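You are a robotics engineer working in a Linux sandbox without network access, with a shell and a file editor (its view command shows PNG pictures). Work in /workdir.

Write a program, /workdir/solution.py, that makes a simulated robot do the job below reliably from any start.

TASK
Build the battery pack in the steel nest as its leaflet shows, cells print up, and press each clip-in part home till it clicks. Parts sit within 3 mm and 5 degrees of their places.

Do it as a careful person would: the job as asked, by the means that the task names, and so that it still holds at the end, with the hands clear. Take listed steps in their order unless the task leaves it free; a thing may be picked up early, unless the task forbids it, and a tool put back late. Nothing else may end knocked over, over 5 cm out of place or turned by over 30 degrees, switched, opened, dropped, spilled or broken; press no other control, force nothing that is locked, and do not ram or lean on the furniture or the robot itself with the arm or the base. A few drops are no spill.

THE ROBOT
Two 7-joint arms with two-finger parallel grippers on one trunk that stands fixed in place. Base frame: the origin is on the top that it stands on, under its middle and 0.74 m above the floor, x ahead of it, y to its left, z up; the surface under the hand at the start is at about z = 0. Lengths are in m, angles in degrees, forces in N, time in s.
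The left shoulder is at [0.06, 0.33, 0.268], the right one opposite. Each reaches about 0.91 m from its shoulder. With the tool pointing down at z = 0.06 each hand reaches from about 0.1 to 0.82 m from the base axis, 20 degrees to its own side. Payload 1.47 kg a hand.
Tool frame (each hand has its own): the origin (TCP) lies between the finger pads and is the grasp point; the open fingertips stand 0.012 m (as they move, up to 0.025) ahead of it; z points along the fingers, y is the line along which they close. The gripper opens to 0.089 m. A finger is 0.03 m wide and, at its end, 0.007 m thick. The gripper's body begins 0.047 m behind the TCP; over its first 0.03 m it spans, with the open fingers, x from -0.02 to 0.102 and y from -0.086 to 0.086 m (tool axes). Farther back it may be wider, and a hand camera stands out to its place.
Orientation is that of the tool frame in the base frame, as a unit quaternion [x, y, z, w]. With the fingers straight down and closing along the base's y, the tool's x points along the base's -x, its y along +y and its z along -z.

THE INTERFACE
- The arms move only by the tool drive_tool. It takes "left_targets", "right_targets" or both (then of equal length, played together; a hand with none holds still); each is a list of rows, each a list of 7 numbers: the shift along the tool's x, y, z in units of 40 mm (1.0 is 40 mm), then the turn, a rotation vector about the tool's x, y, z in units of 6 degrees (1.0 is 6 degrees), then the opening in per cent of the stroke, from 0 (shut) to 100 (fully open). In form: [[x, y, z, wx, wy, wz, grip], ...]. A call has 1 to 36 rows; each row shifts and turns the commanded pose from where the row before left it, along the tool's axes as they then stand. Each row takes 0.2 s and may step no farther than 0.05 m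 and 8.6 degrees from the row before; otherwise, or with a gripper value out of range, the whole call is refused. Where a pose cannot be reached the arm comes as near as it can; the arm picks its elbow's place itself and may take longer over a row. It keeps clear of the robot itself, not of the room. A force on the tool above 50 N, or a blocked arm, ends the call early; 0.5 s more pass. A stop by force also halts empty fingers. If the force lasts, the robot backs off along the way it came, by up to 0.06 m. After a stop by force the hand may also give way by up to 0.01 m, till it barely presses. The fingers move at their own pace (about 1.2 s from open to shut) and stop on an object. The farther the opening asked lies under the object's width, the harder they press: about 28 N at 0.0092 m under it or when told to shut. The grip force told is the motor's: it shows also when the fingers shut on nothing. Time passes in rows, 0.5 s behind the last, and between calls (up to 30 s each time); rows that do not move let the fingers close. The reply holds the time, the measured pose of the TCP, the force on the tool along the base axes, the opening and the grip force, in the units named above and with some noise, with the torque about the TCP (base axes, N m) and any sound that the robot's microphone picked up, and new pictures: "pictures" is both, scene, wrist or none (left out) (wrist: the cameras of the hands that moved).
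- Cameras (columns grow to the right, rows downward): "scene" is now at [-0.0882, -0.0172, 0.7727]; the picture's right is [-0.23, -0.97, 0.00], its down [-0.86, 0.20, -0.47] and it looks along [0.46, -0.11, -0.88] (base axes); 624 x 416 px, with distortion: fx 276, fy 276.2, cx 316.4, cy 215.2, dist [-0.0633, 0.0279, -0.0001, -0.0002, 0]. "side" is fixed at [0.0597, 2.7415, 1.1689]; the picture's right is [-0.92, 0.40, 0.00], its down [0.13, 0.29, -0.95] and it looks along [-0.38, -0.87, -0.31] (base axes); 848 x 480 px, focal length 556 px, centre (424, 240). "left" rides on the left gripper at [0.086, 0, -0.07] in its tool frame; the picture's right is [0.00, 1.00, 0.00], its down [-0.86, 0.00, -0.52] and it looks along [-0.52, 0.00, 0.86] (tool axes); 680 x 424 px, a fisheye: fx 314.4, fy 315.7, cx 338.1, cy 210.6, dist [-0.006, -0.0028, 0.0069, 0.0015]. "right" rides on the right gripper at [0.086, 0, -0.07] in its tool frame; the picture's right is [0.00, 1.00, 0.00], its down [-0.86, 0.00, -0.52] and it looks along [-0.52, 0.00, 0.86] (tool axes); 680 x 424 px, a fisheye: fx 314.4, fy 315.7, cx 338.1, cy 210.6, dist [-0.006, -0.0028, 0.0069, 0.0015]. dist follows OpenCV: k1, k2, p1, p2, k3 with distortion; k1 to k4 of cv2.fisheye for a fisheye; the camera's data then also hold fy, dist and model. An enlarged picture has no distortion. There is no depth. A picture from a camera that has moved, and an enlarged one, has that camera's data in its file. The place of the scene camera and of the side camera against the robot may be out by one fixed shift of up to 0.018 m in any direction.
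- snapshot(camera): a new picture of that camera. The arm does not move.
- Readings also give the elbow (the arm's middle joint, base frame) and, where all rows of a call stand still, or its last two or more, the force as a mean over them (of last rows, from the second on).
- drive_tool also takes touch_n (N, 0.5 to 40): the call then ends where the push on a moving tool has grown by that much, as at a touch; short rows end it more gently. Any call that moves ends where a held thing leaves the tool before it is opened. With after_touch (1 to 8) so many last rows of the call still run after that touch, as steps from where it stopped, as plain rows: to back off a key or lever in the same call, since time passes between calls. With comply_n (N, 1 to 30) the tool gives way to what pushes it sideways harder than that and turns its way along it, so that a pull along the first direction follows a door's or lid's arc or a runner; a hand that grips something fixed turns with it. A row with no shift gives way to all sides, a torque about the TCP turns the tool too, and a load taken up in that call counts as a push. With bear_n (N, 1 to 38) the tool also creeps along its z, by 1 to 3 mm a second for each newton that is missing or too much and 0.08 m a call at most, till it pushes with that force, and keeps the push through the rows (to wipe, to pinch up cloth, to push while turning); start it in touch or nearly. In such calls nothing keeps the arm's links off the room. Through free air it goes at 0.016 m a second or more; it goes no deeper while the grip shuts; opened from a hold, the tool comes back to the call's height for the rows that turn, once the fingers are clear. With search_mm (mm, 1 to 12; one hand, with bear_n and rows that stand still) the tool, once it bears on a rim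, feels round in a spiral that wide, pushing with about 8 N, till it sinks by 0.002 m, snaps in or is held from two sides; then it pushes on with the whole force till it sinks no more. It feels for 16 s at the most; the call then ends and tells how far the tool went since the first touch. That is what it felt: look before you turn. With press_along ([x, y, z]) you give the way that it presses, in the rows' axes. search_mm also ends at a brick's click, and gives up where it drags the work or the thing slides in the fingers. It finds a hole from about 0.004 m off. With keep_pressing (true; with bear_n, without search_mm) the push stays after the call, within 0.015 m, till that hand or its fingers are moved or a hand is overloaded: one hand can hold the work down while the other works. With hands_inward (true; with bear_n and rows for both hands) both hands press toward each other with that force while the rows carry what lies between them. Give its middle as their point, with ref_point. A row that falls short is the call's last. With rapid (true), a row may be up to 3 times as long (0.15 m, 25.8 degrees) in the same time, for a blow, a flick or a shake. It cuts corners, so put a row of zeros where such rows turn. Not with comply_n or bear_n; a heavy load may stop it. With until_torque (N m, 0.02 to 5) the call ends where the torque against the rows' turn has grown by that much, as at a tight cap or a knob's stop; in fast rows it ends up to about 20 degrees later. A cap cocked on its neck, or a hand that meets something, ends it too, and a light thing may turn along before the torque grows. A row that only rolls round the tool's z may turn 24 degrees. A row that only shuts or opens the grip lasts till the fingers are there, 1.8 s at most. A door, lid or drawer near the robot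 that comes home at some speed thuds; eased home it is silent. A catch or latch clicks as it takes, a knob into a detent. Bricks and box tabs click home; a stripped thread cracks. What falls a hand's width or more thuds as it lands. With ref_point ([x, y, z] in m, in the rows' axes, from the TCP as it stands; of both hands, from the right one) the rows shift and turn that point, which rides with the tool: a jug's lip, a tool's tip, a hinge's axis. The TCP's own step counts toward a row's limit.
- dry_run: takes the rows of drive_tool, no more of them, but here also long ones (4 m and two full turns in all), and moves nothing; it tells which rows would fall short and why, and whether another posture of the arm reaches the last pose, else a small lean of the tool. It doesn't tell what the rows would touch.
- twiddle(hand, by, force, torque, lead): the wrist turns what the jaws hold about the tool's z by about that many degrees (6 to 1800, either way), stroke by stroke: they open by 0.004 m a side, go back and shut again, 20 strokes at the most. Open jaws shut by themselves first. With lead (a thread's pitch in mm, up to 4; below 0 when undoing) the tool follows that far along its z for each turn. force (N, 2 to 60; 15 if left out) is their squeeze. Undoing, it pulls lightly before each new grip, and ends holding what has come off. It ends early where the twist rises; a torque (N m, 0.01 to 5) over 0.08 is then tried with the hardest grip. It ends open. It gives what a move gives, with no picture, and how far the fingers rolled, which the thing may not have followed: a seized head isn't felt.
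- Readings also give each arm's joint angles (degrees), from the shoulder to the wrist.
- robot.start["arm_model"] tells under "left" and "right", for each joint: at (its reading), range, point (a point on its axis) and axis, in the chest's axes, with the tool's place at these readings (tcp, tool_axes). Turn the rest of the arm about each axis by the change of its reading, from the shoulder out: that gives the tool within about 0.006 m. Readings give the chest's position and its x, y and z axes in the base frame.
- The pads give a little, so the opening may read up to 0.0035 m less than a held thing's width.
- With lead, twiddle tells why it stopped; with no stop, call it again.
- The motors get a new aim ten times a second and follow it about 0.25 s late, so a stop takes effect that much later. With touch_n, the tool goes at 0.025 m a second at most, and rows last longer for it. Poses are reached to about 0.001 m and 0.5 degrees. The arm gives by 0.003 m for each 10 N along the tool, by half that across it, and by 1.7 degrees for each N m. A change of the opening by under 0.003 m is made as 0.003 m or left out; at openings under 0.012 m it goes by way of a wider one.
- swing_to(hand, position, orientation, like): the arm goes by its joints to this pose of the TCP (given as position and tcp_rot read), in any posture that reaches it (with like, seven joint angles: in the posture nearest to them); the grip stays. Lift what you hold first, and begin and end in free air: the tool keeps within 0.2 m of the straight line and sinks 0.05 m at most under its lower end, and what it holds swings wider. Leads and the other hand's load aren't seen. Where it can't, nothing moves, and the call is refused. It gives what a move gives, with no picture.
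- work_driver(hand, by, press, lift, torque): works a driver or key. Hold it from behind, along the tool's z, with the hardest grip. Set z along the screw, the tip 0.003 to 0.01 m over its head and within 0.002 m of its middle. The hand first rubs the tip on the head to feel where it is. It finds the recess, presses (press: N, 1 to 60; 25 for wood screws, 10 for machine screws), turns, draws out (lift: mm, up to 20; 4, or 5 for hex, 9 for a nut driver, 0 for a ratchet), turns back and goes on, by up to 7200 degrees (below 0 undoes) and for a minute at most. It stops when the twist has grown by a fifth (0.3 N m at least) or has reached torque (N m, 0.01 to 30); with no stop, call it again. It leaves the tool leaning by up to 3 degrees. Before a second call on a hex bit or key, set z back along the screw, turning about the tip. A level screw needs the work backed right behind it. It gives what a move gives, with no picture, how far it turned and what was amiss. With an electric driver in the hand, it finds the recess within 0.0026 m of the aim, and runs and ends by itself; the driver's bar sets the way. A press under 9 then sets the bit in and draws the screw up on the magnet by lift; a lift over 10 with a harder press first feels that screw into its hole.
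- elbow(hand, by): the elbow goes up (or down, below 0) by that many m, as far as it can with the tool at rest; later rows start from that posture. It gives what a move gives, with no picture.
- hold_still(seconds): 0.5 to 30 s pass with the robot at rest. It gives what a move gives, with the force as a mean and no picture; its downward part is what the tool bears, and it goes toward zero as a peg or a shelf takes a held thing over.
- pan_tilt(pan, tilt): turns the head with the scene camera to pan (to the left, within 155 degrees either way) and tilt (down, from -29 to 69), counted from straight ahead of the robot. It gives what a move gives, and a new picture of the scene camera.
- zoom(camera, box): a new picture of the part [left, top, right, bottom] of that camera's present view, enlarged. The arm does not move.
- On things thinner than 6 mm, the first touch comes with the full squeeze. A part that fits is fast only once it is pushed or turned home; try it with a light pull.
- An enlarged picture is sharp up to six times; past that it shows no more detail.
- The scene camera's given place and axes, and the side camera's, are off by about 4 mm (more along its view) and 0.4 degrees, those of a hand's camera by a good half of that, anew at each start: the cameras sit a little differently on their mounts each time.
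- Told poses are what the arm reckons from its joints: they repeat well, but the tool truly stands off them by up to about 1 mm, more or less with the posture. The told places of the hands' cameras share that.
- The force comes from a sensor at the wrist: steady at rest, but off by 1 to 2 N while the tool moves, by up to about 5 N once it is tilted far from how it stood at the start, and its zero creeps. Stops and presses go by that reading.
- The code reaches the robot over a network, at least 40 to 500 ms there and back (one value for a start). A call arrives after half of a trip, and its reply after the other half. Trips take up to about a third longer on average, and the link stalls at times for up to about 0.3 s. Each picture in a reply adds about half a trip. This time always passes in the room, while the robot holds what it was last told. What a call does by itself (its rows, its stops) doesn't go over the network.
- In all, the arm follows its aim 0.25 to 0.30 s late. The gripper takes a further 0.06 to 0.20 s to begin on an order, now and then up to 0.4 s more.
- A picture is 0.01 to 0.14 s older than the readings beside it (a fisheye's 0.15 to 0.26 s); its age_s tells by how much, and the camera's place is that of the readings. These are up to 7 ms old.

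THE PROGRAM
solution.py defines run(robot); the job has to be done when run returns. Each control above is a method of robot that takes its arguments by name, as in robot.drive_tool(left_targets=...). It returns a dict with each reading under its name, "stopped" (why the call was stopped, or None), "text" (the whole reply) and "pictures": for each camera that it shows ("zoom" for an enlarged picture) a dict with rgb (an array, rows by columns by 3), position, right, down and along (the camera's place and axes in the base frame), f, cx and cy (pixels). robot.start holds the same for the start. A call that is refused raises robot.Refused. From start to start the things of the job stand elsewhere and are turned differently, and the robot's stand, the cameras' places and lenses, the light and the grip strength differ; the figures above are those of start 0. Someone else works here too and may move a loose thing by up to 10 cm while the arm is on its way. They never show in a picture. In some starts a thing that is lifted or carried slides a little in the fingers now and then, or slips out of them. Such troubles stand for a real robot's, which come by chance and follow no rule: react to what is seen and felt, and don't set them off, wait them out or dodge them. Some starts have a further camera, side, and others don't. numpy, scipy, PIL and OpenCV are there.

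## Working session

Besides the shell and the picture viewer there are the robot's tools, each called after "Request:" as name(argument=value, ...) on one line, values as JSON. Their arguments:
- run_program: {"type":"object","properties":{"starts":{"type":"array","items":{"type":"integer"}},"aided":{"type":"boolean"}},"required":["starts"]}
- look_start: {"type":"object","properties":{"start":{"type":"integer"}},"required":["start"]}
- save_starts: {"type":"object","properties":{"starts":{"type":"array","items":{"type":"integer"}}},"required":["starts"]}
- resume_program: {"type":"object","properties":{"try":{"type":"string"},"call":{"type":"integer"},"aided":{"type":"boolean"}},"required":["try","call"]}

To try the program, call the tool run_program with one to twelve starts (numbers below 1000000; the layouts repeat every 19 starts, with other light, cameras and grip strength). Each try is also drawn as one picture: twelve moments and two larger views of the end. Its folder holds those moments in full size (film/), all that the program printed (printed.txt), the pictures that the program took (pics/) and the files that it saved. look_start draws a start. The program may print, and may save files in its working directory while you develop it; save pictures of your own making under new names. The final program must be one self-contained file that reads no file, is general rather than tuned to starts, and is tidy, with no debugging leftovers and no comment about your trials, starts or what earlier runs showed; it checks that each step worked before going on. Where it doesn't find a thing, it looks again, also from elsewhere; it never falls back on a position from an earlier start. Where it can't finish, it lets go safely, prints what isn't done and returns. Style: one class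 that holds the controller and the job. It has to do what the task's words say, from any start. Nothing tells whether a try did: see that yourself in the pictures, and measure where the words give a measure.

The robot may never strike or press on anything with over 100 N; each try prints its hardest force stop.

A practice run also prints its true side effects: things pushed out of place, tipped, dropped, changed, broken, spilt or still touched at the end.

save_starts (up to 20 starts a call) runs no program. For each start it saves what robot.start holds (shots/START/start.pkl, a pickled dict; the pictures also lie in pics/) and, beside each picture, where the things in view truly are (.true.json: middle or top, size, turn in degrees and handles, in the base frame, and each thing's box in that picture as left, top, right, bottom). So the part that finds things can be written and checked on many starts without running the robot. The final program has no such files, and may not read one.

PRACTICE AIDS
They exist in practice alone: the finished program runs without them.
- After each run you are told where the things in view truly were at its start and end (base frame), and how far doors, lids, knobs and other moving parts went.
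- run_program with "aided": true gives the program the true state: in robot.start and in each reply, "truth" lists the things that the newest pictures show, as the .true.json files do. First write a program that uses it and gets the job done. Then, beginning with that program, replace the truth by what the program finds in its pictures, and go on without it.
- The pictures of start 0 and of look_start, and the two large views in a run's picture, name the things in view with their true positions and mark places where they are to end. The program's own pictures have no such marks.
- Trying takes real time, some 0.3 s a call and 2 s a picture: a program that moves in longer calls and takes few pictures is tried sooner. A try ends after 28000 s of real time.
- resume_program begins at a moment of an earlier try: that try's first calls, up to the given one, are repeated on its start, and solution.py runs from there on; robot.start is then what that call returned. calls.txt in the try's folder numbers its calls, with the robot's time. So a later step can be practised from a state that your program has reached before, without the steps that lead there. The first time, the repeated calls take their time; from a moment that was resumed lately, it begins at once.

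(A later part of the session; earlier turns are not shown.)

```bash
cd /workdir/dev; cat src/15_grips.py src/20_pictures.py src/30_class.py
```

```text
# ------------------------------------------------------------------------------------- grips

SIDE_ROOM = 3.5
LEAST_ROOM = 0.6
SQUEEZE = 5.0
RECOIL = 1.0
PROBES = np.array([(0, 0, 0)] + [(r * np.cos(a), r * np.sin(a), 0) for r in (0.9, 1.8) for a in np.arange(4) * np.pi / 2])
SLACK = {"protection board": 3.5, "tab bridge": 2.5, "terminal block": 3.5, "fuse": 4.5, "cover": 5, "terminal cap": 5}


@functools.cache
def sweep_points(width, opening):
    """Points on the fingers' ends as they move between the width and the opening."""
    tip = finger_reach(np.clip(18, width, opening))
    inner, outer = width / 2 + 0.4, opening / 2 + 7.1
    across = spaced(inner, outer, 3.6)
    points = np.vstack([lattice(spaced(-15.5, 15.5, 3.5), across, [tip]), lattice([-15.5, 15.5], across, tip - spaced(3.5, 39, 3.6)),
                        lattice([-7.6, 0, 7.6], [outer + 3.5, outer + 7], tip - spaced(10.3, 39, 7))])
    return np.vstack([points, points * [1, -1, 1]])


def grips_across(shape, handle, axis):
    """The ways to pinch a handle, given by its corners, along one of the shape's axes."""
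    width = np.ptp(handle[:, axis])
    ends = [handle[np.abs(handle[:, axis] - end) < 0.3] for end in (handle[:, axis].min(), handle[:, axis].max())]
    low, high = np.max([end.min(0) for end in ends], axis=0), np.min([end.max(0) for end in ends], axis=0)
    area = np.delete(high - low, axis).prod()
    if width > 65 or area < 8:
        return
    face = (low + high) / 2 + lattice(*[(np.arange(n) + 0.5) / n - 0.5 for n in np.int32(np.clip(2 * (high - low), 1, 30))]) * (high - low)
    for pitch in range(0, 360, 5):
        turn = pose(turn=np.roll(np.eye(3), axis - 1, axis=0)) @ pose(turn=pitch * Y)
        flat, rim, whole = (carry(inv(turn), points - shape.middle) for points in (face, lattice(*zip(low, high)), shape.corners))
        ways = lattice(spaced(-24, 24, 2), rim[:, 2].min() + np.r_[1.5:5:0.5, 5:10, 10:26:2])
        bite = np.minimum(PAD_HALF_WIDTH - np.abs(flat[:, 0] - ways[:, :1]), ways[:, 1:] - flat[:, 2])
        contact = np.clip(bite / 2.5, 0, 1) * area / len(face)
        held = contact.sum(1) + 1e-9
        lever = norm((contact @ face / held[:, None] - shape.middle)[:, :2], axis=1)
        cost = np.log(120 / np.minimum(held, 120)) + lever / 10 + (ways[:, 0] / 30) ** 2 + 0.2 * (pitch % 90 > 0)
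        for k in np.flatnonzero((held > 2.5) & (ways[:, 1] - whole[:, 2].min() < 55)):
            yield pose(shape.middle) @ turn @ pose((ways[k, 0], 0, ways[k, 1] - finger_reach(width))), width, cost[k], 360 * axis + pitch


@functools.cache
def grips_on(kind):
    """The ways to take a part between the pads: the tool's poses in its frame, the widths and how poor each hold is.

    Grips of one family differ only in where they take the part, not in the tool's direction. The
    protection board can also be taken by its white socket, with the fingertips just above its chips.
    """
    shape = SHAPES[kind]
    rows = [row for axis in range(3) for row in grips_across(shape, shape.corners, axis)]
    if kind == "protection board":
        handle = np.concatenate([body.corners for body in shape.solids if body.colour == "white"])
        rows += [(tool, width, cost, family + 1080) for tool, width, cost, family in grips_across(shape, handle, 1)
                 if carry(tool, sweep_points(width, width))[:, 2].min() > handle[:, 2].min() + 1.6]
    return Record(**dict(zip(("tools", "widths", "costs", "families"), map(np.array, zip(*rows)))))


def turns_to_go(where):
    """How many quarter turns a part that lies like this is from upright."""
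    return np.round(angle_between(where[..., :3, 2], Z) / 90)


# ---------------------------------------------------------------------------------- pictures

FREE = (20, 20, 20, 20, 20, 20)
LEVEL = (20, 20, 2, 0.03, 0.03, 20)
FIXED = (0.001,) * 6
CAMERA_PLAY = (0.3, 0.3, 0.3, 0.25, 0.25, 0.15)
MOUNT_PLAY = (2.5, 2.5, 3, 0.3, 0.3, 0.3)

# Each colour as it looks beside the kit board: its ranges of hue, of saturation and of brightness.
USUAL_WHITE = np.array([0.78, 0.75, 0.71], np.float32)
ANY_HUE = (-200, 200)
TINTS = {
    "black": (ANY_HUE, (-1, 0.10), (0, 0.72)), "grey": (ANY_HUE, (-1, 0.10), (0.45, 0.88)),
    "steel": (ANY_HUE, (-1, 0.09), (0.65, 2)), "white": (ANY_HUE, (-1, 0.08), (0.70, 2)),
    "beige": (ANY_HUE, (-1, 0.06), (0.75, 1.2)), "blue": ((-152, -136), (0.28, 1), (0.55, 2)),
    "green": ((132, 160), (0.12, 1), (0.45, 1.1)), "pink": ((-34, -12), (0.10, 0.2), (0.70, 2)),
    "red": ((-9, 6), (0.24, 1), (0.45, 2)), "orange": ((19, 31), (0.25, 1), (0.55, 2)),
    "copper": ((20, 40), (0.10, 1), (0.35, 2)), "amber": ((35, 46), (0.20, 1), (0.60, 2)),
    "gold": ((40, 54), (0.18, 1), (0.45, 2)), "yellow": ((45, 55), (0.25, 1), (0.55, 2)),
}


def likeness(tones, colour):
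    """How well each tone, given relative to the kit board's, passes for the colour: 0 to 1."""
    red, green, blue = np.moveaxis(tones, -1, 0)
    chroma, brightness = red - (green + blue) / 2 + 0.866j * (green - blue), tones.max(-1)
    result = 1
    for value, (low, high), ramp in zip((np.angle(chroma, deg=True), np.abs(chroma) / brightness, brightness), TINTS[colour], (8, 0.05, 0.12)):
        result = result * np.clip(1 + np.minimum(value - low, high - value) / ramp, 0, 1)
    return result.astype(np.float32)


def camera_pose(picture):
    axes = np.transpose([picture["right"], picture["down"], picture["along"]])
    return pose(1000 * np.array(picture["position"]), Rotation.from_matrix(axes).as_matrix())


def pixels(view, seen):
    """Where points, given in the camera's frame, lie in an enlarged picture."""
    return seen[..., :2] / np.maximum(seen[..., 2:], 1) * view.f + view.centre


def softened(view, blur):
    """The picture, blurred, on a scale on which steps in dark and in bright parts count alike."""
    level = max(0, round(2 * np.log2(blur / 0.8)))
    if level not in view.cache:
        view.cache[level] = cv2.GaussianBlur(np.sqrt(view.rgb.astype(np.float32) / 255 + 0.002), (0, 0), 0.8 * 2 ** (level / 2))
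    return view.cache[level]


def read_off(image, at):
    at = at.astype(np.float32)
    return cv2.remap(image, at[..., 0], at[..., 1], cv2.INTER_LINEAR, borderMode=cv2.BORDER_REPLICATE)


def in_picture(view, at):
    return np.all((at > 4) & (at < np.array(view.rgb.shape[1::-1]) - 5), axis=-1)


def edges_across(view, at, normals, step):
    """Looks for steps in colour along each normal: their offsets, in steps, and their strengths."""
    offsets = np.arange(-8, 9)
    image, line = softened(view, 0.6 * step), at[:, None] + step * offsets[:, None] * normals[:, None]
    sideways = 2 * step * normals[:, None, ::-1] * [1, -1]
    profile = sum(read_off(image, line + k * sideways) for k in (-1, 0, 1)) / 3
    slope = norm(profile[:, 2:] - profile[:, :-2], axis=2)
    before, here, after = slope[:, :-2], slope[:, 1:-1], slope[:, 2:]
    fine = np.clip(0.5 * (before - after) / np.minimum(before - 2 * here + after, -1e-9), -0.5, 0.5)
    return offsets[2:-2] + fine, ((here >= before) & (here > after)) * here ** 2 / (here ** 2 + 0.02 ** 2)


def edge_maps(image):
    """For eight directions of the normal: how much of an edge each pixel is."""
    dx, dy = (cv2.Sobel(image, cv2.CV_32F, *order) / 8 for order in ((1, 0), (0, 1)))
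    xx, xy, yy = (np.sum(a * b, axis=2) for a, b in ((dx, dx), (dx, dy), (dy, dy)))
    energy = xx + yy + 1e-9
    maps = [energy / (energy + 0.025 ** 2) * ((xx * np.cos(a) ** 2 + xy * np.sin(2 * a) + yy * np.sin(a) ** 2) / energy) ** 4
            for a in np.arange(8) * np.pi / 8]
    return [cv2.GaussianBlur(m.astype(np.float32), (0, 0), 0.6) for m in maps]


def outline_seen(edges, eye):
    """Where the edges appear from the eye, allowing for their bevels; which face it; which are silhouette."""
    sight = unit(eye - edges.points)
    first, second = np.sum(sight * edges.first, axis=1), np.sum(sight * edges.second, axis=1)
    outward, grazing = unit(edges.first + edges.second), unit(np.cross(edges.along, sight))
    grazing *= np.sign(np.sum(grazing * outward, axis=1))[:, None]
    silhouette = first * second < 0
    points = edges.points + edges.bevel * (np.where(silhouette[:, None], grazing, outward) - edges.first - edges.second)
    return points, np.maximum(first, second) > 0.03, silhouette


class PackBuilder:
    def __init__(self, robot):
        self.robot = robot
        self.reading = robot.start
        self.chest = pose(1000 * np.array(robot.start["chest position"]), np.transpose(robot.start["chest axes"]))
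        self.aim = {hand: self.tool(hand) for hand in HANDS}
        self.agreed = dict.fromkeys(HANDS, 1)
        self.opening = dict.fromkeys(HANDS, FULL_OPENING)
        self.mount = {hand: inv(self.aim[hand]) @ camera_pose(robot.start["pictures"][hand]) for hand in HANDS}
        self.calibrated = set()
        self.whites = {hand: [] for hand in HANDS}
        self.working = None
        self.load = None
        self.nest = None
        self.parts = [Record(kind=kind, seat=pose(place), clips=clips, pose=None, last_seen=None, mistaken=[], failed=[], home=False) for kind, place, clips in STEPS]
        self.sounds = []
```

```bash
cd /workdir/dev; cat src/40_arm.py src/50_camera.py
```

```text
    # ------------------------------------------------------------------------------- the arms

    def tool(self, hand):
        """The pose of the tool as the arm last told it."""
        return pose(1000 * np.array(self.reading[hand + "_position"]),
                    Rotation.from_quat(self.reading[hand + "_tcp_rot"]).as_matrix())

    def joints(self, hand):
        return np.array(self.reading[hand + "_joint angles"])

    def gap(self, hand):
        return 1000 * self.reading[hand + "_opening"]

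    def force(self, hand):
        return np.array(self.reading[hand + "_wrist_force"])

    def column(self, hand):
        return carry(self.chest, 1000 * np.array(self.robot.start["arm_model"][hand]["point"][:1]))[0] * [1, 1, 0]

    def forward(self, hand, joints):
        """For each row of joint angles: the tool's pose and the places and axes of the joints."""
        model = self.robot.start["arm_model"][hand]
        frames = np.tile(self.chest, (len(joints), 1, 1))
        places, axes = [], []
        for point, axis, turn in zip(1000 * np.array(model["point"]), unit(np.array(model["axis"])), (joints - model["at"]).T):
            places.append(carry(frames, point[None])[:, 0])
            axes.append(frames[:, :3, :3] @ axis)
            step = np.tile(np.eye(4), (len(joints), 1, 1))
            step[:, :3, :3] = Rotation.from_rotvec(np.outer(turn, axis), degrees=True).as_matrix()
            step[:, :3, 3] = point - step[:, :3, :3] @ point
            frames = frames @ step
        tool = pose(1000 * np.array(model["tcp"]), Rotation.from_matrix(np.transpose(model["tool_axes"])).as_matrix())
        return frames @ tool, np.stack(places, 1), np.stack(axes, 1)

    def solve(self, hand, goals, joints):
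        """Joint angles that reach the goals, found from the given ones, and how awkward each posture is."""
        low, high = np.transpose(self.robot.start["arm_model"][hand]["range"])
        joints = joints.copy()
        for sweep in range(32):
            tools, places, axes = self.forward(hand, joints)
            twist = Rotation.from_matrix(goals[:, :3, :3] @ np.swapaxes(tools[:, :3, :3], 1, 2)).as_rotvec()
            error = np.hstack([(goals - tools)[:, :3, 3] / 300, twist])
            slopes = np.dstack([np.cross(axes, tools[:, None, :3, 3] - places) / 300, axes])
            free = np.clip(np.minimum(joints - low, high - joints) / 25, 0.05, 1) ** 2
            free[:, 6] = 1
            wish = -np.radians(joints) * [0, 0, 0.15, 0, 0.05, 0, 0] * free * (sweep < 24)
            weighted = slopes * free[:, :, None]
            rest = error - np.einsum("nj,njk->nk", wish, slopes)
            pull = np.linalg.solve(np.swapaxes(slopes, 1, 2) @ weighted + 1e-3 * np.eye(6), rest[..., None])
            step = wish + (weighted @ pull)[..., 0]
            joints += np.degrees(step / np.maximum(1, np.abs(step).max(1, keepdims=True) / 0.5))
            joints[:, 6] = (joints[:, 6] + 180) % 360 - 180
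            joints[:, :6] = np.clip(joints[:, :6], low[:6] + 1, high[:6] - 1)
        room = np.minimum(joints - low, high - joints)
        cost = (np.sum(np.maximum(0, 1 - room / 18) ** 2, axis=1) * 2 + np.sum((joints[:, [2, 4]] / 130) ** 2, axis=1)
                + np.maximum(0, 1 - joints[:, 3] / 55) * 4 + np.maximum(0, 1 - (places[:, 4, 2] - 60) / 60) * 4)
        return joints, np.where((norm(error, axis=1) < 0.004) & (room[:, 6] > 4), cost, np.inf)

    def postures(self, hand, goals):
        """The most natural posture for each goal and its awkwardness, infinite where there is none."""
        model = self.robot.start["arm_model"][hand]
        side = np.sign(model["axis"][0][2])
        outward = goals[:, :3, 3] - 200 * goals[:, :3, 2] - self.column(hand)
        bearing = side * np.degrees(np.arctan2(outward[:, 1], outward[:, 0]))
        best, cost = np.zeros((len(goals), 7)), np.full(len(goals), np.inf)
        for seed in POSTURE_SEEDS:
            todo = np.flatnonzero(cost > 1.0)
            if len(todo):
                joints, trial = self.solve(hand, goals[todo], seed + np.outer(bearing[todo], np.eye(7)[0]))
                better = trial < cost[todo]
                best[todo[better]], cost[todo[better]] = joints[better], trial[better]
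        return best, cost

    def rows(self, hand, waypoints, step, turn):
        """The rows that take the commanded pose through the waypoints."""
        rows, last = [], self.aim[hand]
        for goal in waypoints:
            shift, twist = goal[:3, 3] - last[:3, 3], turn_between(last, goal)
            count = int(max(1, np.ceil(norm(shift) / step), np.ceil(norm(twist) / turn)))
            for k in range(count):
                along = blend(last, goal, k / count)[:3, :3].T @ shift
                rows.append([*map(float, along / count / 40), *map(float, twist / count / 6),
                             float(np.clip(100 * self.opening[hand] / FULL_OPENING, 0, 100))])
            last = goal
        return rows

    def rehearse(self, hand, waypoints):
        """What the robot says to these waypoints, without moving."""
        try:
            return self.robot.dry_run(**{hand + "_targets": self.rows(hand, waypoints, 1000, 170)})["text"]
        except self.robot.Refused:
            return "would fall short"

    def in_reach(self, hand, waypoints):
        return "fall short" not in self.rehearse(hand, waypoints)

    def drive(self, hand, waypoints, step=40.0, turn=8.0, **options):
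        """Moves the tool through the waypoints. False if a touch or anything else ended the move early.

        Rows count from the commanded pose, which the arm doesn't tell, so it is tracked here and
        averaged against the readings.
        """
        rows = self.rows(hand, waypoints, step, turn)
        for first in range(0, len(rows), 36):
            self.reading = self.robot.drive_tool(**{hand + "_targets": rows[first:first + 36]}, **options)
            self.sounds += [sound for sound in ("snap", "click") if sound in self.reading["text"].partition("heard:")[2]]
            if self.reading["stopped"]:
                break
        told, goal = self.tool(hand), waypoints[-1]
        astray = norm((told - goal)[:3, 3]) > 2 or norm(turn_between(told, goal)) > 1
        far = norm((goal - self.aim[hand])[:3, 3]) > 100
        self.agreed[hand] = 1 if self.reading["stopped"] or astray or far else min(self.agreed[hand] + 1, 4)
        self.aim[hand] = blend(goal, told, 1 / self.agreed[hand])
        return not self.reading["stopped"] and norm((told - goal)[:3, 3]) < 5 and norm(turn_between(told, goal)) < 3

    def set_opening(self, hand, opening):
        if opening != self.opening[hand]:
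            self.opening[hand] = opening
            self.reading = self.robot.drive_tool(**{hand + "_targets": self.rows(hand, [self.aim[hand]], 40, 8)})

    def route(self, hand, goal, joints):
        """Waypoints that take the hand and its load over everything on the table to the goal."""
        start, column = self.aim[hand], self.column(hand)
        swing = joints - self.joints(hand)
        count = int(np.clip(max(norm((goal - start)[:3, 3]) / 36, np.abs(swing).max() / 7.5), 2, 26))
        shares = np.linspace(0, 1, count + 1)[:, None]
        path = self.forward(hand, self.joints(hand) + shares * swing)[0]
        path[0], path[-1] = start, goal
        line = start[:3, 3] + shares * (goal - start)[:3, 3]
        outward = (line - column) * [1, 1, 0]
        nearest = min(280, *norm(outward[[0, -1]], axis=1))
        path[:, :3, 3] = line + unit(outward) * np.maximum(0, nearest - norm(outward, axis=1, keepdims=True))
        points = [HAND_BODY_POINTS, wire_points(finger_solids(self.opening[hand]), 20)]
        if self.load and self.load.hand == hand:
            points.append(carry(self.load.pose, SHAPES[self.load.part.kind].corners))
        points = carry(path, np.concatenate(points))
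        floor = np.maximum(self.relief(20, outskirts=True)(points) + 15, 55)
        level = np.max(path[:, 2, 3] + np.max(floor - points[..., 2], axis=1))
        path[:, 2, 3] = np.maximum(path[:, 2, 3], level)
        return [*path, goal]

    def travel(self, hand, goal, joints, then=()):
        """Brings the tool to the goal, so that it can go on through the further poses. False if it can't.

        If the arm can't take the direct route, it goes out into the open and turns or swings round there.
        """
        pace = (25, 6) if self.load else (40, 8)
        path = self.route(hand, goal, joints)
        verdict = self.rehearse(hand, [*path, *then])
        if "fall short" not in verdict:
            return self.drive(hand, path, *pace)
        level = max(max(p[2, 3] for p in path) + 50, 200)
        leaving, arriving = (self.way_out(p, level) for p in (self.aim[hand], goal))
        like, cost = self.solve(hand, arriving[-1][None], joints[None])
        if "no clear posture" in verdict or not np.isfinite(cost[0]):
            return False
        leaving = next((way for way in (leaving, leaving[:1]) if self.in_reach(hand, way)), None)
        if leaving is None or not self.drive(hand, leaving, *pace):
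            return False
        path = [*self.route(hand, arriving[-1], like[0]), arriving[0], goal]
        if self.in_reach(hand, [*path, *then]):
            return self.drive(hand, path, *pace)
        try:
            self.reading = self.robot.swing_to(hand=hand, position=(arriving[-1][:3, 3] / 1000).tolist(), like=like[0].tolist(),
                                               orientation=Rotation.from_matrix(goal[:3, :3]).as_quat().tolist())
        except self.robot.Refused:
            return False
        self.aim[hand], self.agreed[hand] = self.tool(hand), 1
        return not self.reading["stopped"] and self.in_reach(hand, [*path[-2:], *then]) and self.drive(hand, path[-2:], *pace)

    def way_out(self, tool, level):
        """From a pose: up to the level, and then away from the robot's body."""
        above = shifted(tool, (level - tool[2, 3]) * Z)
        return [above, shifted(above, max(0, 340 - above[0, 3]) * X)]

    def park(self, hand):
        """Moves the hand out to its own side, clear of the work."""
        column = self.column(hand)
        spot = column + [105, 385 * np.sign(column[1]), 330]
        goals = np.array([pose(spot, yaw * Z) @ POINTING_DOWN for yaw in range(0, 360, 30)])
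        joints, cost = self.postures(hand, goals)
        order = np.argsort(cost + np.abs(joints - self.joints(hand)).max(1) / 100)
        return any(self.travel(hand, goals[k], joints[k]) for k in order[:3])

    def hands(self):
        """Both hands, the working one first."""
        return sorted(HANDS, key=lambda hand: hand != self.working)

    def take_over(self, hand):
        """Makes this the working hand: the other one leaves the table first."""
        if hand != self.working:
            self.park(next(other for other in HANDS if other != hand))
            self.working = hand
            self.set_opening(hand, FULL_OPENING)
            self.calibrate(hand)

    # ------------------------------------------------------------------- what is on the table

    def scenery(self, without=None):
        """The solids of everything whose place is known, in the base frame."""
        if self.nest is None:
            return []
        solids = placed(DRAWINGS["kit board"] + DRAWINGS["holders"] + DRAWINGS["nest"], self.nest)
        for part in self.parts:
            if part.pose is not None and part is not without and not (self.load and part is self.load.part):
                solids += placed(DRAWINGS[part.kind], part.pose)
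        return solids

    def relief(self, margin, without=None, outskirts=False, columns=False):
        """A function that gives the height of what stands under points, with everything widened by the margin."""
        solids = self.scenery(without)
        if outskirts:
            solids += placed(OUTSKIRTS, self.nest) if self.nest is not None else UNEXPLORED
        if columns:
            solids += placed(HEAD_POLE, np.eye(4)) + [s for hand in HANDS for s in placed(ARM_COLUMN, pose(self.column(hand)))]
        cell, corner = max(0.4, abs(margin) / 5), np.array([-300, -1100])
        heights = np.full((int(2000 / cell), int(1200 / cell)), 0 if self.nest is None else self.nest[2, 3] - 8, np.float32)
        for body in sorted(solids, key=lambda s: s.corners[:, 2].max()):
            outline = cv2.convexHull(np.int32(16 * (body.corners[:, :2] - corner) / cell))
            top = float(body.corners[:, 2].max())
            cv2.fillConvexPoly(heights, outline, top, shift=4)
            if margin > 0:
                cv2.polylines(heights, [outline], True, top, max(1, round(2 * margin / cell)), shift=4)

        def under(points):
            at = np.clip(((points[..., :2] - corner) / cell + 0.5).astype(int), 0, np.array(heights.shape[::-1]) - 1)
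            return heights[at[..., 1], at[..., 0]]
        return under

    # ------------------------------------------------------------------------ taking pictures

    def photo(self, hand, target, radius):
        """An enlarged picture of what lies within the radius of the target, from where the hand is."""
        self.reading = self.robot.hold_still(seconds=0.5)
        lens = self.robot.start["pictures"][hand]
        seen = carry(inv(self.tool(hand) @ self.mount[hand]), target[None])[0]
        height, width = lens["rgb"].shape[:2]
        half = lens["f"] * max(np.arctan(radius / norm(seen)), np.radians(9))
        middle = [lens["cx"], lens["cy"]] + lens["f"] * np.radians(angle_between(seen, Z)) * unit(seen[:2])
        middle = np.clip(middle, 20, [width - 20, height - 20])
        box = np.clip([middle - half, middle + half], 0, [width, height])
        picture = self.robot.zoom(camera=hand, box=box.ravel().tolist())["pictures"]["zoom"]
        tool = self.tool(hand)
        return Record(hand=hand, rgb=picture["rgb"], f=picture["f"], centre=np.array([picture["cx"], picture["cy"]]) - 0.5,
                      camera=tool @ self.mount[hand], tool=tool, screens=finger_solids(self.gap(hand)) + HAND_BODY[:1], cache={})

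    def calibrate(self, hand):
        """Works out from a picture of the open fingers how the camera really sits on the hand."""
        view = self.photo(hand, self.tool(hand)[:3, 3], 70)
        view.screens = view.screens[len(OPEN_FINGERS.solids):]
        match = self.fit(OPEN_FINGERS, view.tool, [view], [], 5, FIXED, MOUNT_PLAY)
        if match.edges > 0.68:
            self.mount[hand] = inv(view.tool) @ match.views[0].camera
            self.calibrated.add(hand)

    def balance(self, view):
        """Takes the kit board's colour in the picture as this camera's white."""
        board = SHAPES["kit board"]
        points = board.faces.points[board.faces.normals[:, 2] > 0]
        points = points[self.in_sight(board, self.nest, view, self.screens(view, placed(DRAWINGS["nest"], self.nest)), points)]
        if len(points) > 25:
            self.whites[view.hand].append(np.median(read_off(softened(view, 1.5), pixels(view, carry(inv(view.camera) @ self.nest, points))[None])[0], axis=0))

    def white(self, hand):
        return np.median(self.whites[hand] or [USUAL_WHITE], axis=0)

    def vantages(self, hand, target, radius, distance, slant, unlike, facing):
        """The tool poses and postures from which the hand can look at the target, the most suitable first."""
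        raised = np.clip(np.degrees(np.arctan(radius / distance)) - 7, 0, 17)
        sights = [(0, 0)] + list(itertools.product(range(0, 360, 30), (18, 34, 50)))
        cameras = np.array([pose(target, bearing * Z) @ pose(turn=off * Y) @ pose(distance * Z, roll * Z) @ POINTING_DOWN @ pose(turn=-raised * X)
                            for bearing, off in sights for roll in range(0, 360, 45)])
        tools, sights = cameras @ inv(self.mount[hand]), cameras[:, :3, 3] - target
        points = carry(tools, np.concatenate([HAND_BODY_POINTS, wire_points(finger_solids(FULL_OPENING), 15)]))
        room = (points[..., 2] - self.relief(15, columns=True)(points)).min(1)
        outside = (points[..., 2] - self.relief(10, outskirts=True)(points)).min(1) < 0
        sight_lines = target + np.linspace(0.2, 0.9, 20)[:, None] * sights[:, None]
        blind = (sight_lines[..., 2] < self.relief(5, columns=True)(sight_lines)).any(1)
        lean = angle_between(tools[:, :3, 2], -Z)
        dislike = ((angle_between(sights, Z) - slant) / 16) ** 2 + 6 * blind + 6 * outside + (lean / 70) ** 2
        dislike += sum(6 * np.maximum(0, 1 - angle_between(sights, view.camera[:3, 3] - target) / 60) for view in unlike)
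        if facing is not None:
            dislike += 12 * np.maximum(0, 0.6 - unit(sights) @ facing)
        usable = np.flatnonzero((room > 30) & (lean < 70))
        joints, cost = self.postures(hand, tools[usable])
        cost += dislike[usable] + np.abs(joints - self.joints(hand)).max(1) / 120
        return [(tools[usable[k]], joints[k]) for k in np.argsort(cost)[:12] if np.isfinite(cost[k])]

    def look_at(self, target, radius, distance, slant=0, unlike=(), facing=None):
        """Takes a picture of the target from the place that suits best. None if neither arm finds such a place.

        It is best seen at this slant, from other sides than in the unlike pictures and, with
        facing, from that side.
        """
        for hand in self.hands():
            for tool, joints in self.vantages(hand, target, radius, distance, slant, unlike, facing):
                self.take_over(hand)
                self.set_opening(hand, FULL_OPENING)
                if self.travel(hand, tool, joints):
                    if hand not in self.calibrated:
                        self.calibrate(hand)
                    view = self.photo(hand, target, radius)
                    if self.nest is not None and distance > 250:
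                        self.balance(view)
                    return view
        return None
```

```bash
cd /workdir/dev; cat src/55_match.py src/60_find.py
```

```text
    # --------------------------------------------------------- matching drawings to pictures

    def screens(self, view, others):
        """The planes of all that can hide something in this picture: the hand and the other solids."""
        return planes_of(placed(view.screens, view.tool) + others)

    def in_sight(self, shape, where, view, screens, points):
        """Which of these points of a shape at this pose the picture shows."""
        eye, world = view.camera[:3, 3], carry(where, points)
        shown = in_picture(view, pixels(view, carry(inv(view.camera), world)))
        shown[shown] = ~hidden(shape.planes, points[shown], carry(inv(where), eye[None])[0])
        shown[shown] = ~hidden(screens, world[shown] + 1.5 * unit(eye - world[shown]), eye)
        return shown

    def trace(self, shape, where, view, shown, step):
        """Compares the shape's edges with a picture, in steps of about the given length.

        Gives the steps in colour that lie across each edge point, how the point moves with the
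        shape's and with the camera's pose, and what weight it deserves.
        """
        into_camera = inv(view.camera) @ where
        points, facing, silhouette = outline_seen(shape.edges, inv(into_camera)[:3, 3])
        use = np.flatnonzero(facing & shown)
        if len(use) < 8:
            return None
        seen = carry(into_camera, points[use])
        at = pixels(view, seen)
        along = pixels(view, seen + 0.1 * shape.edges.along[use] @ into_camera[:3, :3].T) - at
        normals = unit(along[:, ::-1] * [1, -1])
        pixel_step = max(0.7, step * view.f / np.median(seen[:, 2]))
        offsets, strengths = edges_across(view, at, normals, pixel_step)
        slope = np.c_[normals, -np.sum(normals * seen[:, :2], axis=1) / seen[:, 2]] * view.f / seen[:, 2:] / pixel_step
        own = slope @ into_camera[:3, :3]
        return Record(offsets=offsets, strengths=strengths, at=at,
                      by_pose=np.c_[own, np.radians(np.cross(points[use] - shape.middle, own))],
                      by_camera=-np.c_[slope, np.radians(np.cross(seen, slope))],
                      weight=np.where(silhouette[use], 1, 0.6) * np.clip(norm(along, axis=1) * seen[:, 2] / view.f / 0.1, 0, 1))

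    def fit(self, shape, start, views, others, reach, slack=FREE, play=CAMERA_PLAY):
        """Finds the pose near the start at which the shape's edges lie on those in the pictures, and judges it.

        reach is how far the edges may be off; slack is how far the pose may be, and play how far
        each camera's (three shifts, three turns).
        """
        where, centre, views = start, pose(shape.middle), [Record(**vars(view)) for view in views]
        screens = [self.screens(view, others) for view in views]
        firmness = np.r_[slack, np.tile(play, len(views))] ** -2.0
        moved = np.zeros(len(firmness))
        finest = max(0.1, shape.size / 900)
        steps = np.geomspace(max(reach / 3, finest), finest, int(np.log2(max(reach / 3 / finest, 1))) + 2)
        for step in np.r_[steps[0], steps]:
            traces = [(self.trace(shape, where, view, self.in_sight(shape, where, view, planes, shape.edges.points), step), own)
                      for view, planes, own in zip(views, screens, np.eye(len(views)))]
            traces = [(t, own) for t, own in traces if t]
            if not traces:
                break
            slopes = np.vstack([np.c_[t.by_pose, np.kron(own, t.by_camera)] for t, own in traces])
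            offsets, strengths, weight = (np.concatenate([getattr(t, key) for t, _ in traces]) for key in ("offsets", "strengths", "weight"))
            change = np.zeros(len(firmness))
            for width in np.geomspace(3, 1, 7):
                share = strengths * np.exp(-0.5 * ((offsets - (slopes @ change)[:, None]) / width) ** 2)
                total = share.sum(1)
                trust = 0.15 * weight * total / (total + 0.2) / width ** 2
                aimed = np.sum(share * offsets, axis=1) / (total + 1e-9)
                change = np.linalg.solve(slopes.T @ (trust[:, None] * slopes) + np.diag(firmness),
                                         slopes.T @ (trust * aimed) - firmness * moved)
            moved += change
            where = where @ centre @ pose(change[:3], change[3:6]) @ inv(centre)
            for view, nudge in zip(views, change[6:].reshape(-1, 6)):
                view.camera = view.camera @ pose(nudge[:3], nudge[3:])
        match = self.judge(shape, where, views, screens)
        match.strain = firmness @ moved ** 2
        return match

    def judge(self, shape, where, views, screens):
        """How well the pictures bear out the shape at this pose."""
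        support, weight = [np.zeros(0)], [np.zeros(0)]
        agreement, area, colours = [np.zeros(0)], [np.zeros(0)], [np.zeros(0, str)]
        faces = shape.faces
        for view, planes in zip(views, screens):
            trace = self.trace(shape, where, view, self.in_sight(shape, where, view, planes, shape.edges.points), shape.size / 300)
            if trace:
                support.append(np.max(trace.strengths * np.exp(-0.5 * (trace.offsets / 1.3) ** 2), axis=1))
                weight.append(trace.weight)
            into_camera = inv(view.camera) @ where
            facing = np.sum(unit(inv(into_camera)[:3, 3] - faces.points) * faces.normals, axis=1)
            use = np.flatnonzero((facing > 0.2) & self.in_sight(shape, where, view, planes, faces.points))
            if len(use):
                tones = read_off(softened(view, 1.5), pixels(view, carry(into_camera, faces.points[use]))[None])[0]
                tones /= self.white(view.hand)
                agreement.append(sum(likeness(tones, c) * (faces.colours[use] == c) for c in set(faces.colours[use])))
                area.append(faces.areas[use] * facing[use])
                colours.append(faces.colours[use])
        support, weight, agreement, area, colours = map(np.concatenate, (support, weight, agreement, area, colours))
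        by_colour = {c: (area[colours == c].sum(), np.average(agreement[colours == c], weights=area[colours == c])) for c in set(colours)}
        return Record(pose=where, views=views, edges=support @ weight / (weight.sum() + 1), colour=agreement @ area / (area.sum() + 1),
                      evidence=(support - 0.3) @ weight / (120 * len(views)), by_colour=by_colour)

    def flattened(self, view, centre, half, cell):
        """The picture as it falls on the level plane through the centre, and which cells of that it covers."""
        steps = cell * np.arange(-half, half + 1)
        seen = carry(inv(view.camera), centre + np.dstack([*np.meshgrid(steps, steps), np.zeros((len(steps),) * 2)]))
        at = pixels(view, seen)
        return read_off(softened(view, 0.45 * cell * view.f / max(seen[half, half, 2], 50)), at), in_picture(view, at) & (seen[..., 2] > 1)

    def search(self, shape, views, centre, span, turns, ground, cell):
        """Tries the shape in all the turns, resting on the ground, within the span of the centre.

        Gives the best score and pose for each turn and level of the ground, the best first.
        """
        reach, rim = int(np.ceil(span / cell)), int((0.75 * shape.size + 15) / cell)
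        around = ground(centre + (span + shape.size / 3) * lattice(*[np.linspace(-1, 1, 21)] * 2, [0]))
        levels, counts = np.unique(4 * np.round(around / 4), return_counts=True)
        floors = [levels[k] for k in np.argsort(-counts) if counts[k] > 4 and levels[k] < 70][:3] or [0]
        rests = np.array([-carry(turns, shape.corners)[..., 2].min(1) + floor for floor in floors]).ravel()
        tries = shifted(np.tile(turns, (len(floors), 1, 1)), centre * [1, 1, 0] + rests[:, None] * Z)
        middle = np.array([*centre[:2], np.median(rests)])
        edges, faces = (np.linspace(0, len(s.points) - 1, n).astype(int) for s, n in ((shape.edges, 150), (shape.faces, 70)))
        points = np.vstack([shape.edges.points[edges], shape.faces.points[faces]])
        first, second = (np.vstack([n[edges], shape.faces.normals[faces]]) for n in (shape.edges.first, shape.edges.second))
        sights = unit(lattice(*[(-1, -0.35, 0.35, 1)] * 3))
        shown = np.array([~hidden(shape.planes, points, shape.middle + 400 * sight) for sight in sights])
        colours, colour_index = np.unique(shape.faces.colours[faces], return_inverse=True)
        taken = ground(middle[:2] + np.dstack(np.meshgrid(*[cell * np.arange(-reach, reach + 1)] * 2)))
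        scores = np.repeat([np.float32(-0.15) * (taken > floor + 3) for floor in floors], len(turns), axis=0)
        for view in views:
            image, covered = self.flattened(view, middle, reach + rim, cell)
            maps = edge_maps(image) + [likeness(image / self.white(view.hand), c) for c in colours]
            windows = np.lib.stride_tricks.sliding_window_view(np.where(covered, maps, 0.15).astype(np.float32), scores.shape[1:], (1, 2))
            eye, world = view.camera[:3, 3], carry(tries, points)
            cast, ahead = (eye[:2] + (p - eye)[..., :2] * (middle[2] - eye[2]) / (p - eye)[..., 2:]
                           for p in (world, carry(tries, shape.edges.points[edges] + shape.edges.along[edges])))
            along = ahead - cast[:, :len(edges)]
            layer = np.c_[np.round(np.arctan2(along[..., 0], -along[..., 1]) * 8 / np.pi).astype(int) % 8,
                          np.tile(8 + colour_index, (len(tries), 1))]
            at = np.clip(np.round((cast - middle[:2]) / cell).astype(int) + rim, 0, 2 * rim)
            sight = unit(carry(inv(tries), eye[None])[:, 0] - shape.middle)
            facing = sight @ first.T, sight @ second.T
            weight = shown[np.argmax(sight @ sights.T, axis=1)] * (np.maximum(*facing) > 0.1) * np.where(facing[0] * facing[1] < 0, 1, 0.4)
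            weight[:, :len(edges)] *= np.minimum(norm(along, axis=2), 1)
            weight[:, len(edges):] *= np.maximum(facing[0][:, len(edges):], 0) * shape.faces.areas[faces]
            for group, share in ((slice(len(edges)), 0.7), (slice(len(edges), None), 0.3)):
                weight[:, group] *= share / len(views) / (weight[:, group].sum(1, keepdims=True) + 1e-6)
            for k, w in enumerate(weight.astype(np.float32)):
                use = np.flatnonzero(w)
                scores[k] += np.tensordot(w[use], windows[layer[k, use], at[k, use, 1], at[k, use, 0]], 1)
        row, column = np.unravel_index(scores.reshape(len(tries), -1).argmax(1), scores.shape[1:])
        best = scores.max((1, 2))
        return np.sort(best)[::-1], shifted(tries, cell * np.c_[column - reach, row - reach, 0 * row])[np.argsort(-best)]

    # ------------------------------------------------------------------------- finding things

    def identify(self, part, views, centre, span, tries):
        """The pose within the span of the centre that explains the pictures best, as a judged match."""
        shape, others = SHAPES[part.kind], self.scenery(without=part)
        ground, under = self.relief(0, without=part), planes_of(others)
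        starts = []
        for start in self.search(shape, views, centre, span, RESTING[part.kind], ground, shape.size / 22)[1]:
            if all(apart(shape, start, other) > 0.2 * shape.size for other in starts):
                starts.append(start)
            if len(starts) == tries:
                break

        def tried(start):
            match = self.fit(shape, start, views, others, max(3, shape.size / 12), (4, 4, 4, 15, 15, 15))
            body = carry(match.pose, np.vstack([shape.corners, shape.edges.points]))
            sunk = np.mean(inside(under, body + 2 * Z) | (body[:, 2] < -2.5))
            afloat = np.min(body[:, 2] - ground(body)) - 3
            area, agreement = match.by_colour.get(MARKS.get(part.kind), (0, 0))
            match.marked = min(area / 20, 1) * (2 * agreement - 1)
            match.merit = match.evidence + 0.5 * match.colour + 0.15 * match.marked - 2 * sunk - 0.03 * max(0, afloat)
            return match
        best = max(map(tried, starts), key=lambda match: match.merit)
        return max([best, *map(tried, twins(shape, best.pose, (X, Y, Z))[1:])], key=lambda match: match.merit)

    def leads(self, part, views, places):
        """The best rough pose of the part round each place that shows its colour, with the picture; the best first."""
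        shape, found = SHAPES[part.kind], []
        ground, turns = self.relief(0, without=part, columns=True), RESTING[part.kind]
        turns = turns[np.abs(turns[:, 2, :3]).max(1) > 0.99]
        off_centre = []
        for view in views:
            at = pixels(view, carry(inv(view.camera), places))
            clear = in_picture(view, at) & ~hidden(self.screens(view, []), places, view.camera[:3, 3])
            off_centre.append(np.where(clear, np.abs(at / view.rgb.shape[1::-1] - 0.5).max(1), np.inf))
        for place, offs in zip(places, np.transpose(off_centre)):
            for k in np.argsort(offs)[:1 if offs.min() < 0.3 else 2]:
                if np.isfinite(offs[k]):
                    image, covered = self.flattened(views[k], place, 20, 2.0)
                    if np.sum(likeness(image / self.white(views[k].hand), shape.solids[0].colour) * covered) > shape.size / 2:
                        scores, poses = self.search(shape, [views[k]], place, 38, turns, ground, max(1.5, shape.size / 30))
                        found.append((scores[0], carry(poses[0], shape.middle[None])[0], views[k]))
        return [lead[1:] for lead in sorted(found, key=lambda lead: -lead[0])]

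    def spot(self, part, views, places):
        """Looks for the part round the places, in pictures from above, and notes its rough pose or none."""
        shape, matches, tried = SHAPES[part.kind], [], []
        taken = part.mistaken + [self.middle_of(other) for other in self.parts if other is not part and other.kind == part.kind and other.pose is not None]
        for place, view in self.leads(part, views, places):
            repeats = sum(norm(place - other) < 0.4 * shape.size for other in tried)
            if len(tried) < 6 and repeats < 2 and all(norm((place - other)[:2]) > 0.4 * shape.size for other in taken):
                tried.append(place)
                matches.append(self.identify(part, [view], place, 4 + shape.size / 6, 4))
        matches = sorted((match for match in matches if match.merit > 0.3), key=lambda match: -match.merit)
        part.pose = matches[0].pose if matches else None
        rivals = [match.merit for match in matches if apart(shape, match.pose, part.pose) > 1.5 * shape.size]
        return bool(matches) and matches[0].merit > max([0.6, *rivals]) + 0.25

    def middle_of(self, part):
        return carry(part.pose, SHAPES[part.kind].middle[None])[0]

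    def find_kit(self):
        """Finds the kit board from high up, and then measures the nest on it from close by."""
        for place in np.array([[300.0, y, 0] for y in (-200, -480, 100, -340, -50, 400)]):
            self.nest, views = None, []
            view = self.look_at(place, 330, 560)
            if view is None:
                continue
            start = self.search(SHAPES["kit"], [view], place, 240, RESTING["kit"], self.relief(0), 6)[1][0]
            match = self.fit(SHAPES["kit"], start, [view], [], 12, LEVEL)
            if match.evidence > 0.6:
                self.nest = shifted(match.pose, (8 - match.pose[2, 3]) * Z)
                for _ in range(3):
                    views += filter(None, [self.look_at(self.nest[:3, 3] + 15 * Z, 105, 260, 25, views)])
                match = self.fit(SHAPES["nest"], self.nest, views, [], 6, LEVEL)
                if match.edges > 0.6:
                    self.nest = pose(match.pose[:3, 3], turn_between(np.eye(4), match.pose)[2] * Z)
                    return True
        return False

    def survey(self, parts, slant=0):
        """Looks for the parts all over the kit board and round it. Gives those whose place is still in doubt."""
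        tiles = carry(self.nest, np.array([[x, y, 0.0] for x, y in ((-240, -120), (-240, 140), (0, 140), (240, 140), (240, -120), (0, -120))]))
        views = list(filter(None, (self.look_at(tile, 175 + 2 * slant, 420, slant) for tile in tiles)))
        wider = 74 if slant else 0
        places = carry(self.nest, lattice(spaced(-330 - wider, 330 + wider, 74), spaced(-270 - wider, 215, 74), [5]))
        plainest_first = sorted(parts, key=lambda part: ("black", "white").index(colour) + 1 if (colour := DRAWINGS[part.kind][0].colour) in ("black", "white") else 0)
        return [part for part in plainest_first if not self.spot(part, views, places)]

    def examine(self, part):
        """Measures the part from close by, from several sides. False if it isn't where it was thought to be."""
        shape, views, facing = SHAPES[part.kind], [], None
        centre = self.middle_of(part)
        for attempt in range(5):
            views += filter(None, [self.look_at(centre, shape.size / 2 + 20, max(185, 1.45 * shape.size), 32, views, facing)])
            if attempt == 0 or not views:
                continue
            match = self.identify(part, views[-3:], centre, 10 + shape.size / 8, 8)
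            if match.edges < 0.66 or match.colour < 0.45:
                if attempt > 1 and (match.edges < 0.5 or match.colour < 0.3):
                    return False
                continue
            part.pose = self.settled(part, match.pose)
            centre, facing = self.middle_of(part), part.pose[:3, 2]
            if part.kind not in MARKS or match.marked > 0.4 or facing[2] < -0.5 or attempt == 4:
                return True
        return False

    def settled(self, part, where):
        """The measured pose, laid flat if it nearly is and set down on what is under it if it nearly rests there."""
        shape = SHAPES[part.kind]
        where = max(twins(shape, where, SYMMETRIES.get(part.kind, ())), key=lambda twin: twin[2, 2])
        if apart(shape, where, levelled(shape, where)) < 1.2:
            where = levelled(shape, where)
        body = carry(where, np.vstack([shape.corners, shape.edges.points]))
        gap = np.min(body[:, 2] - self.relief(0, without=part)(body))
        return shifted(where, -gap * Z) if abs(gap) < 2.5 else where

    def locate(self, part):
        """Finds and measures the part: where it was, else round there, else anywhere."""
        for effort in range(6):
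            if part.pose is not None:
                if self.examine(part):
                    return True
                part.last_seen, part.pose = self.middle_of(part), None
                part.mistaken = part.mistaken + [part.last_seen] if effort in (1, 2) else []
            if effort == 0 and part.last_seen is not None:
                view = self.look_at(part.last_seen, 175, 420)
                self.spot(part, [view] if view else [], part.last_seen * [1, 1, 0] + lattice(*[spaced(-148, 148, 74)] * 2, [13]))
            if part.pose is None and effort < 5:
                self.survey([part], (0, 0, 25, 0, 35)[effort])
        return False
```

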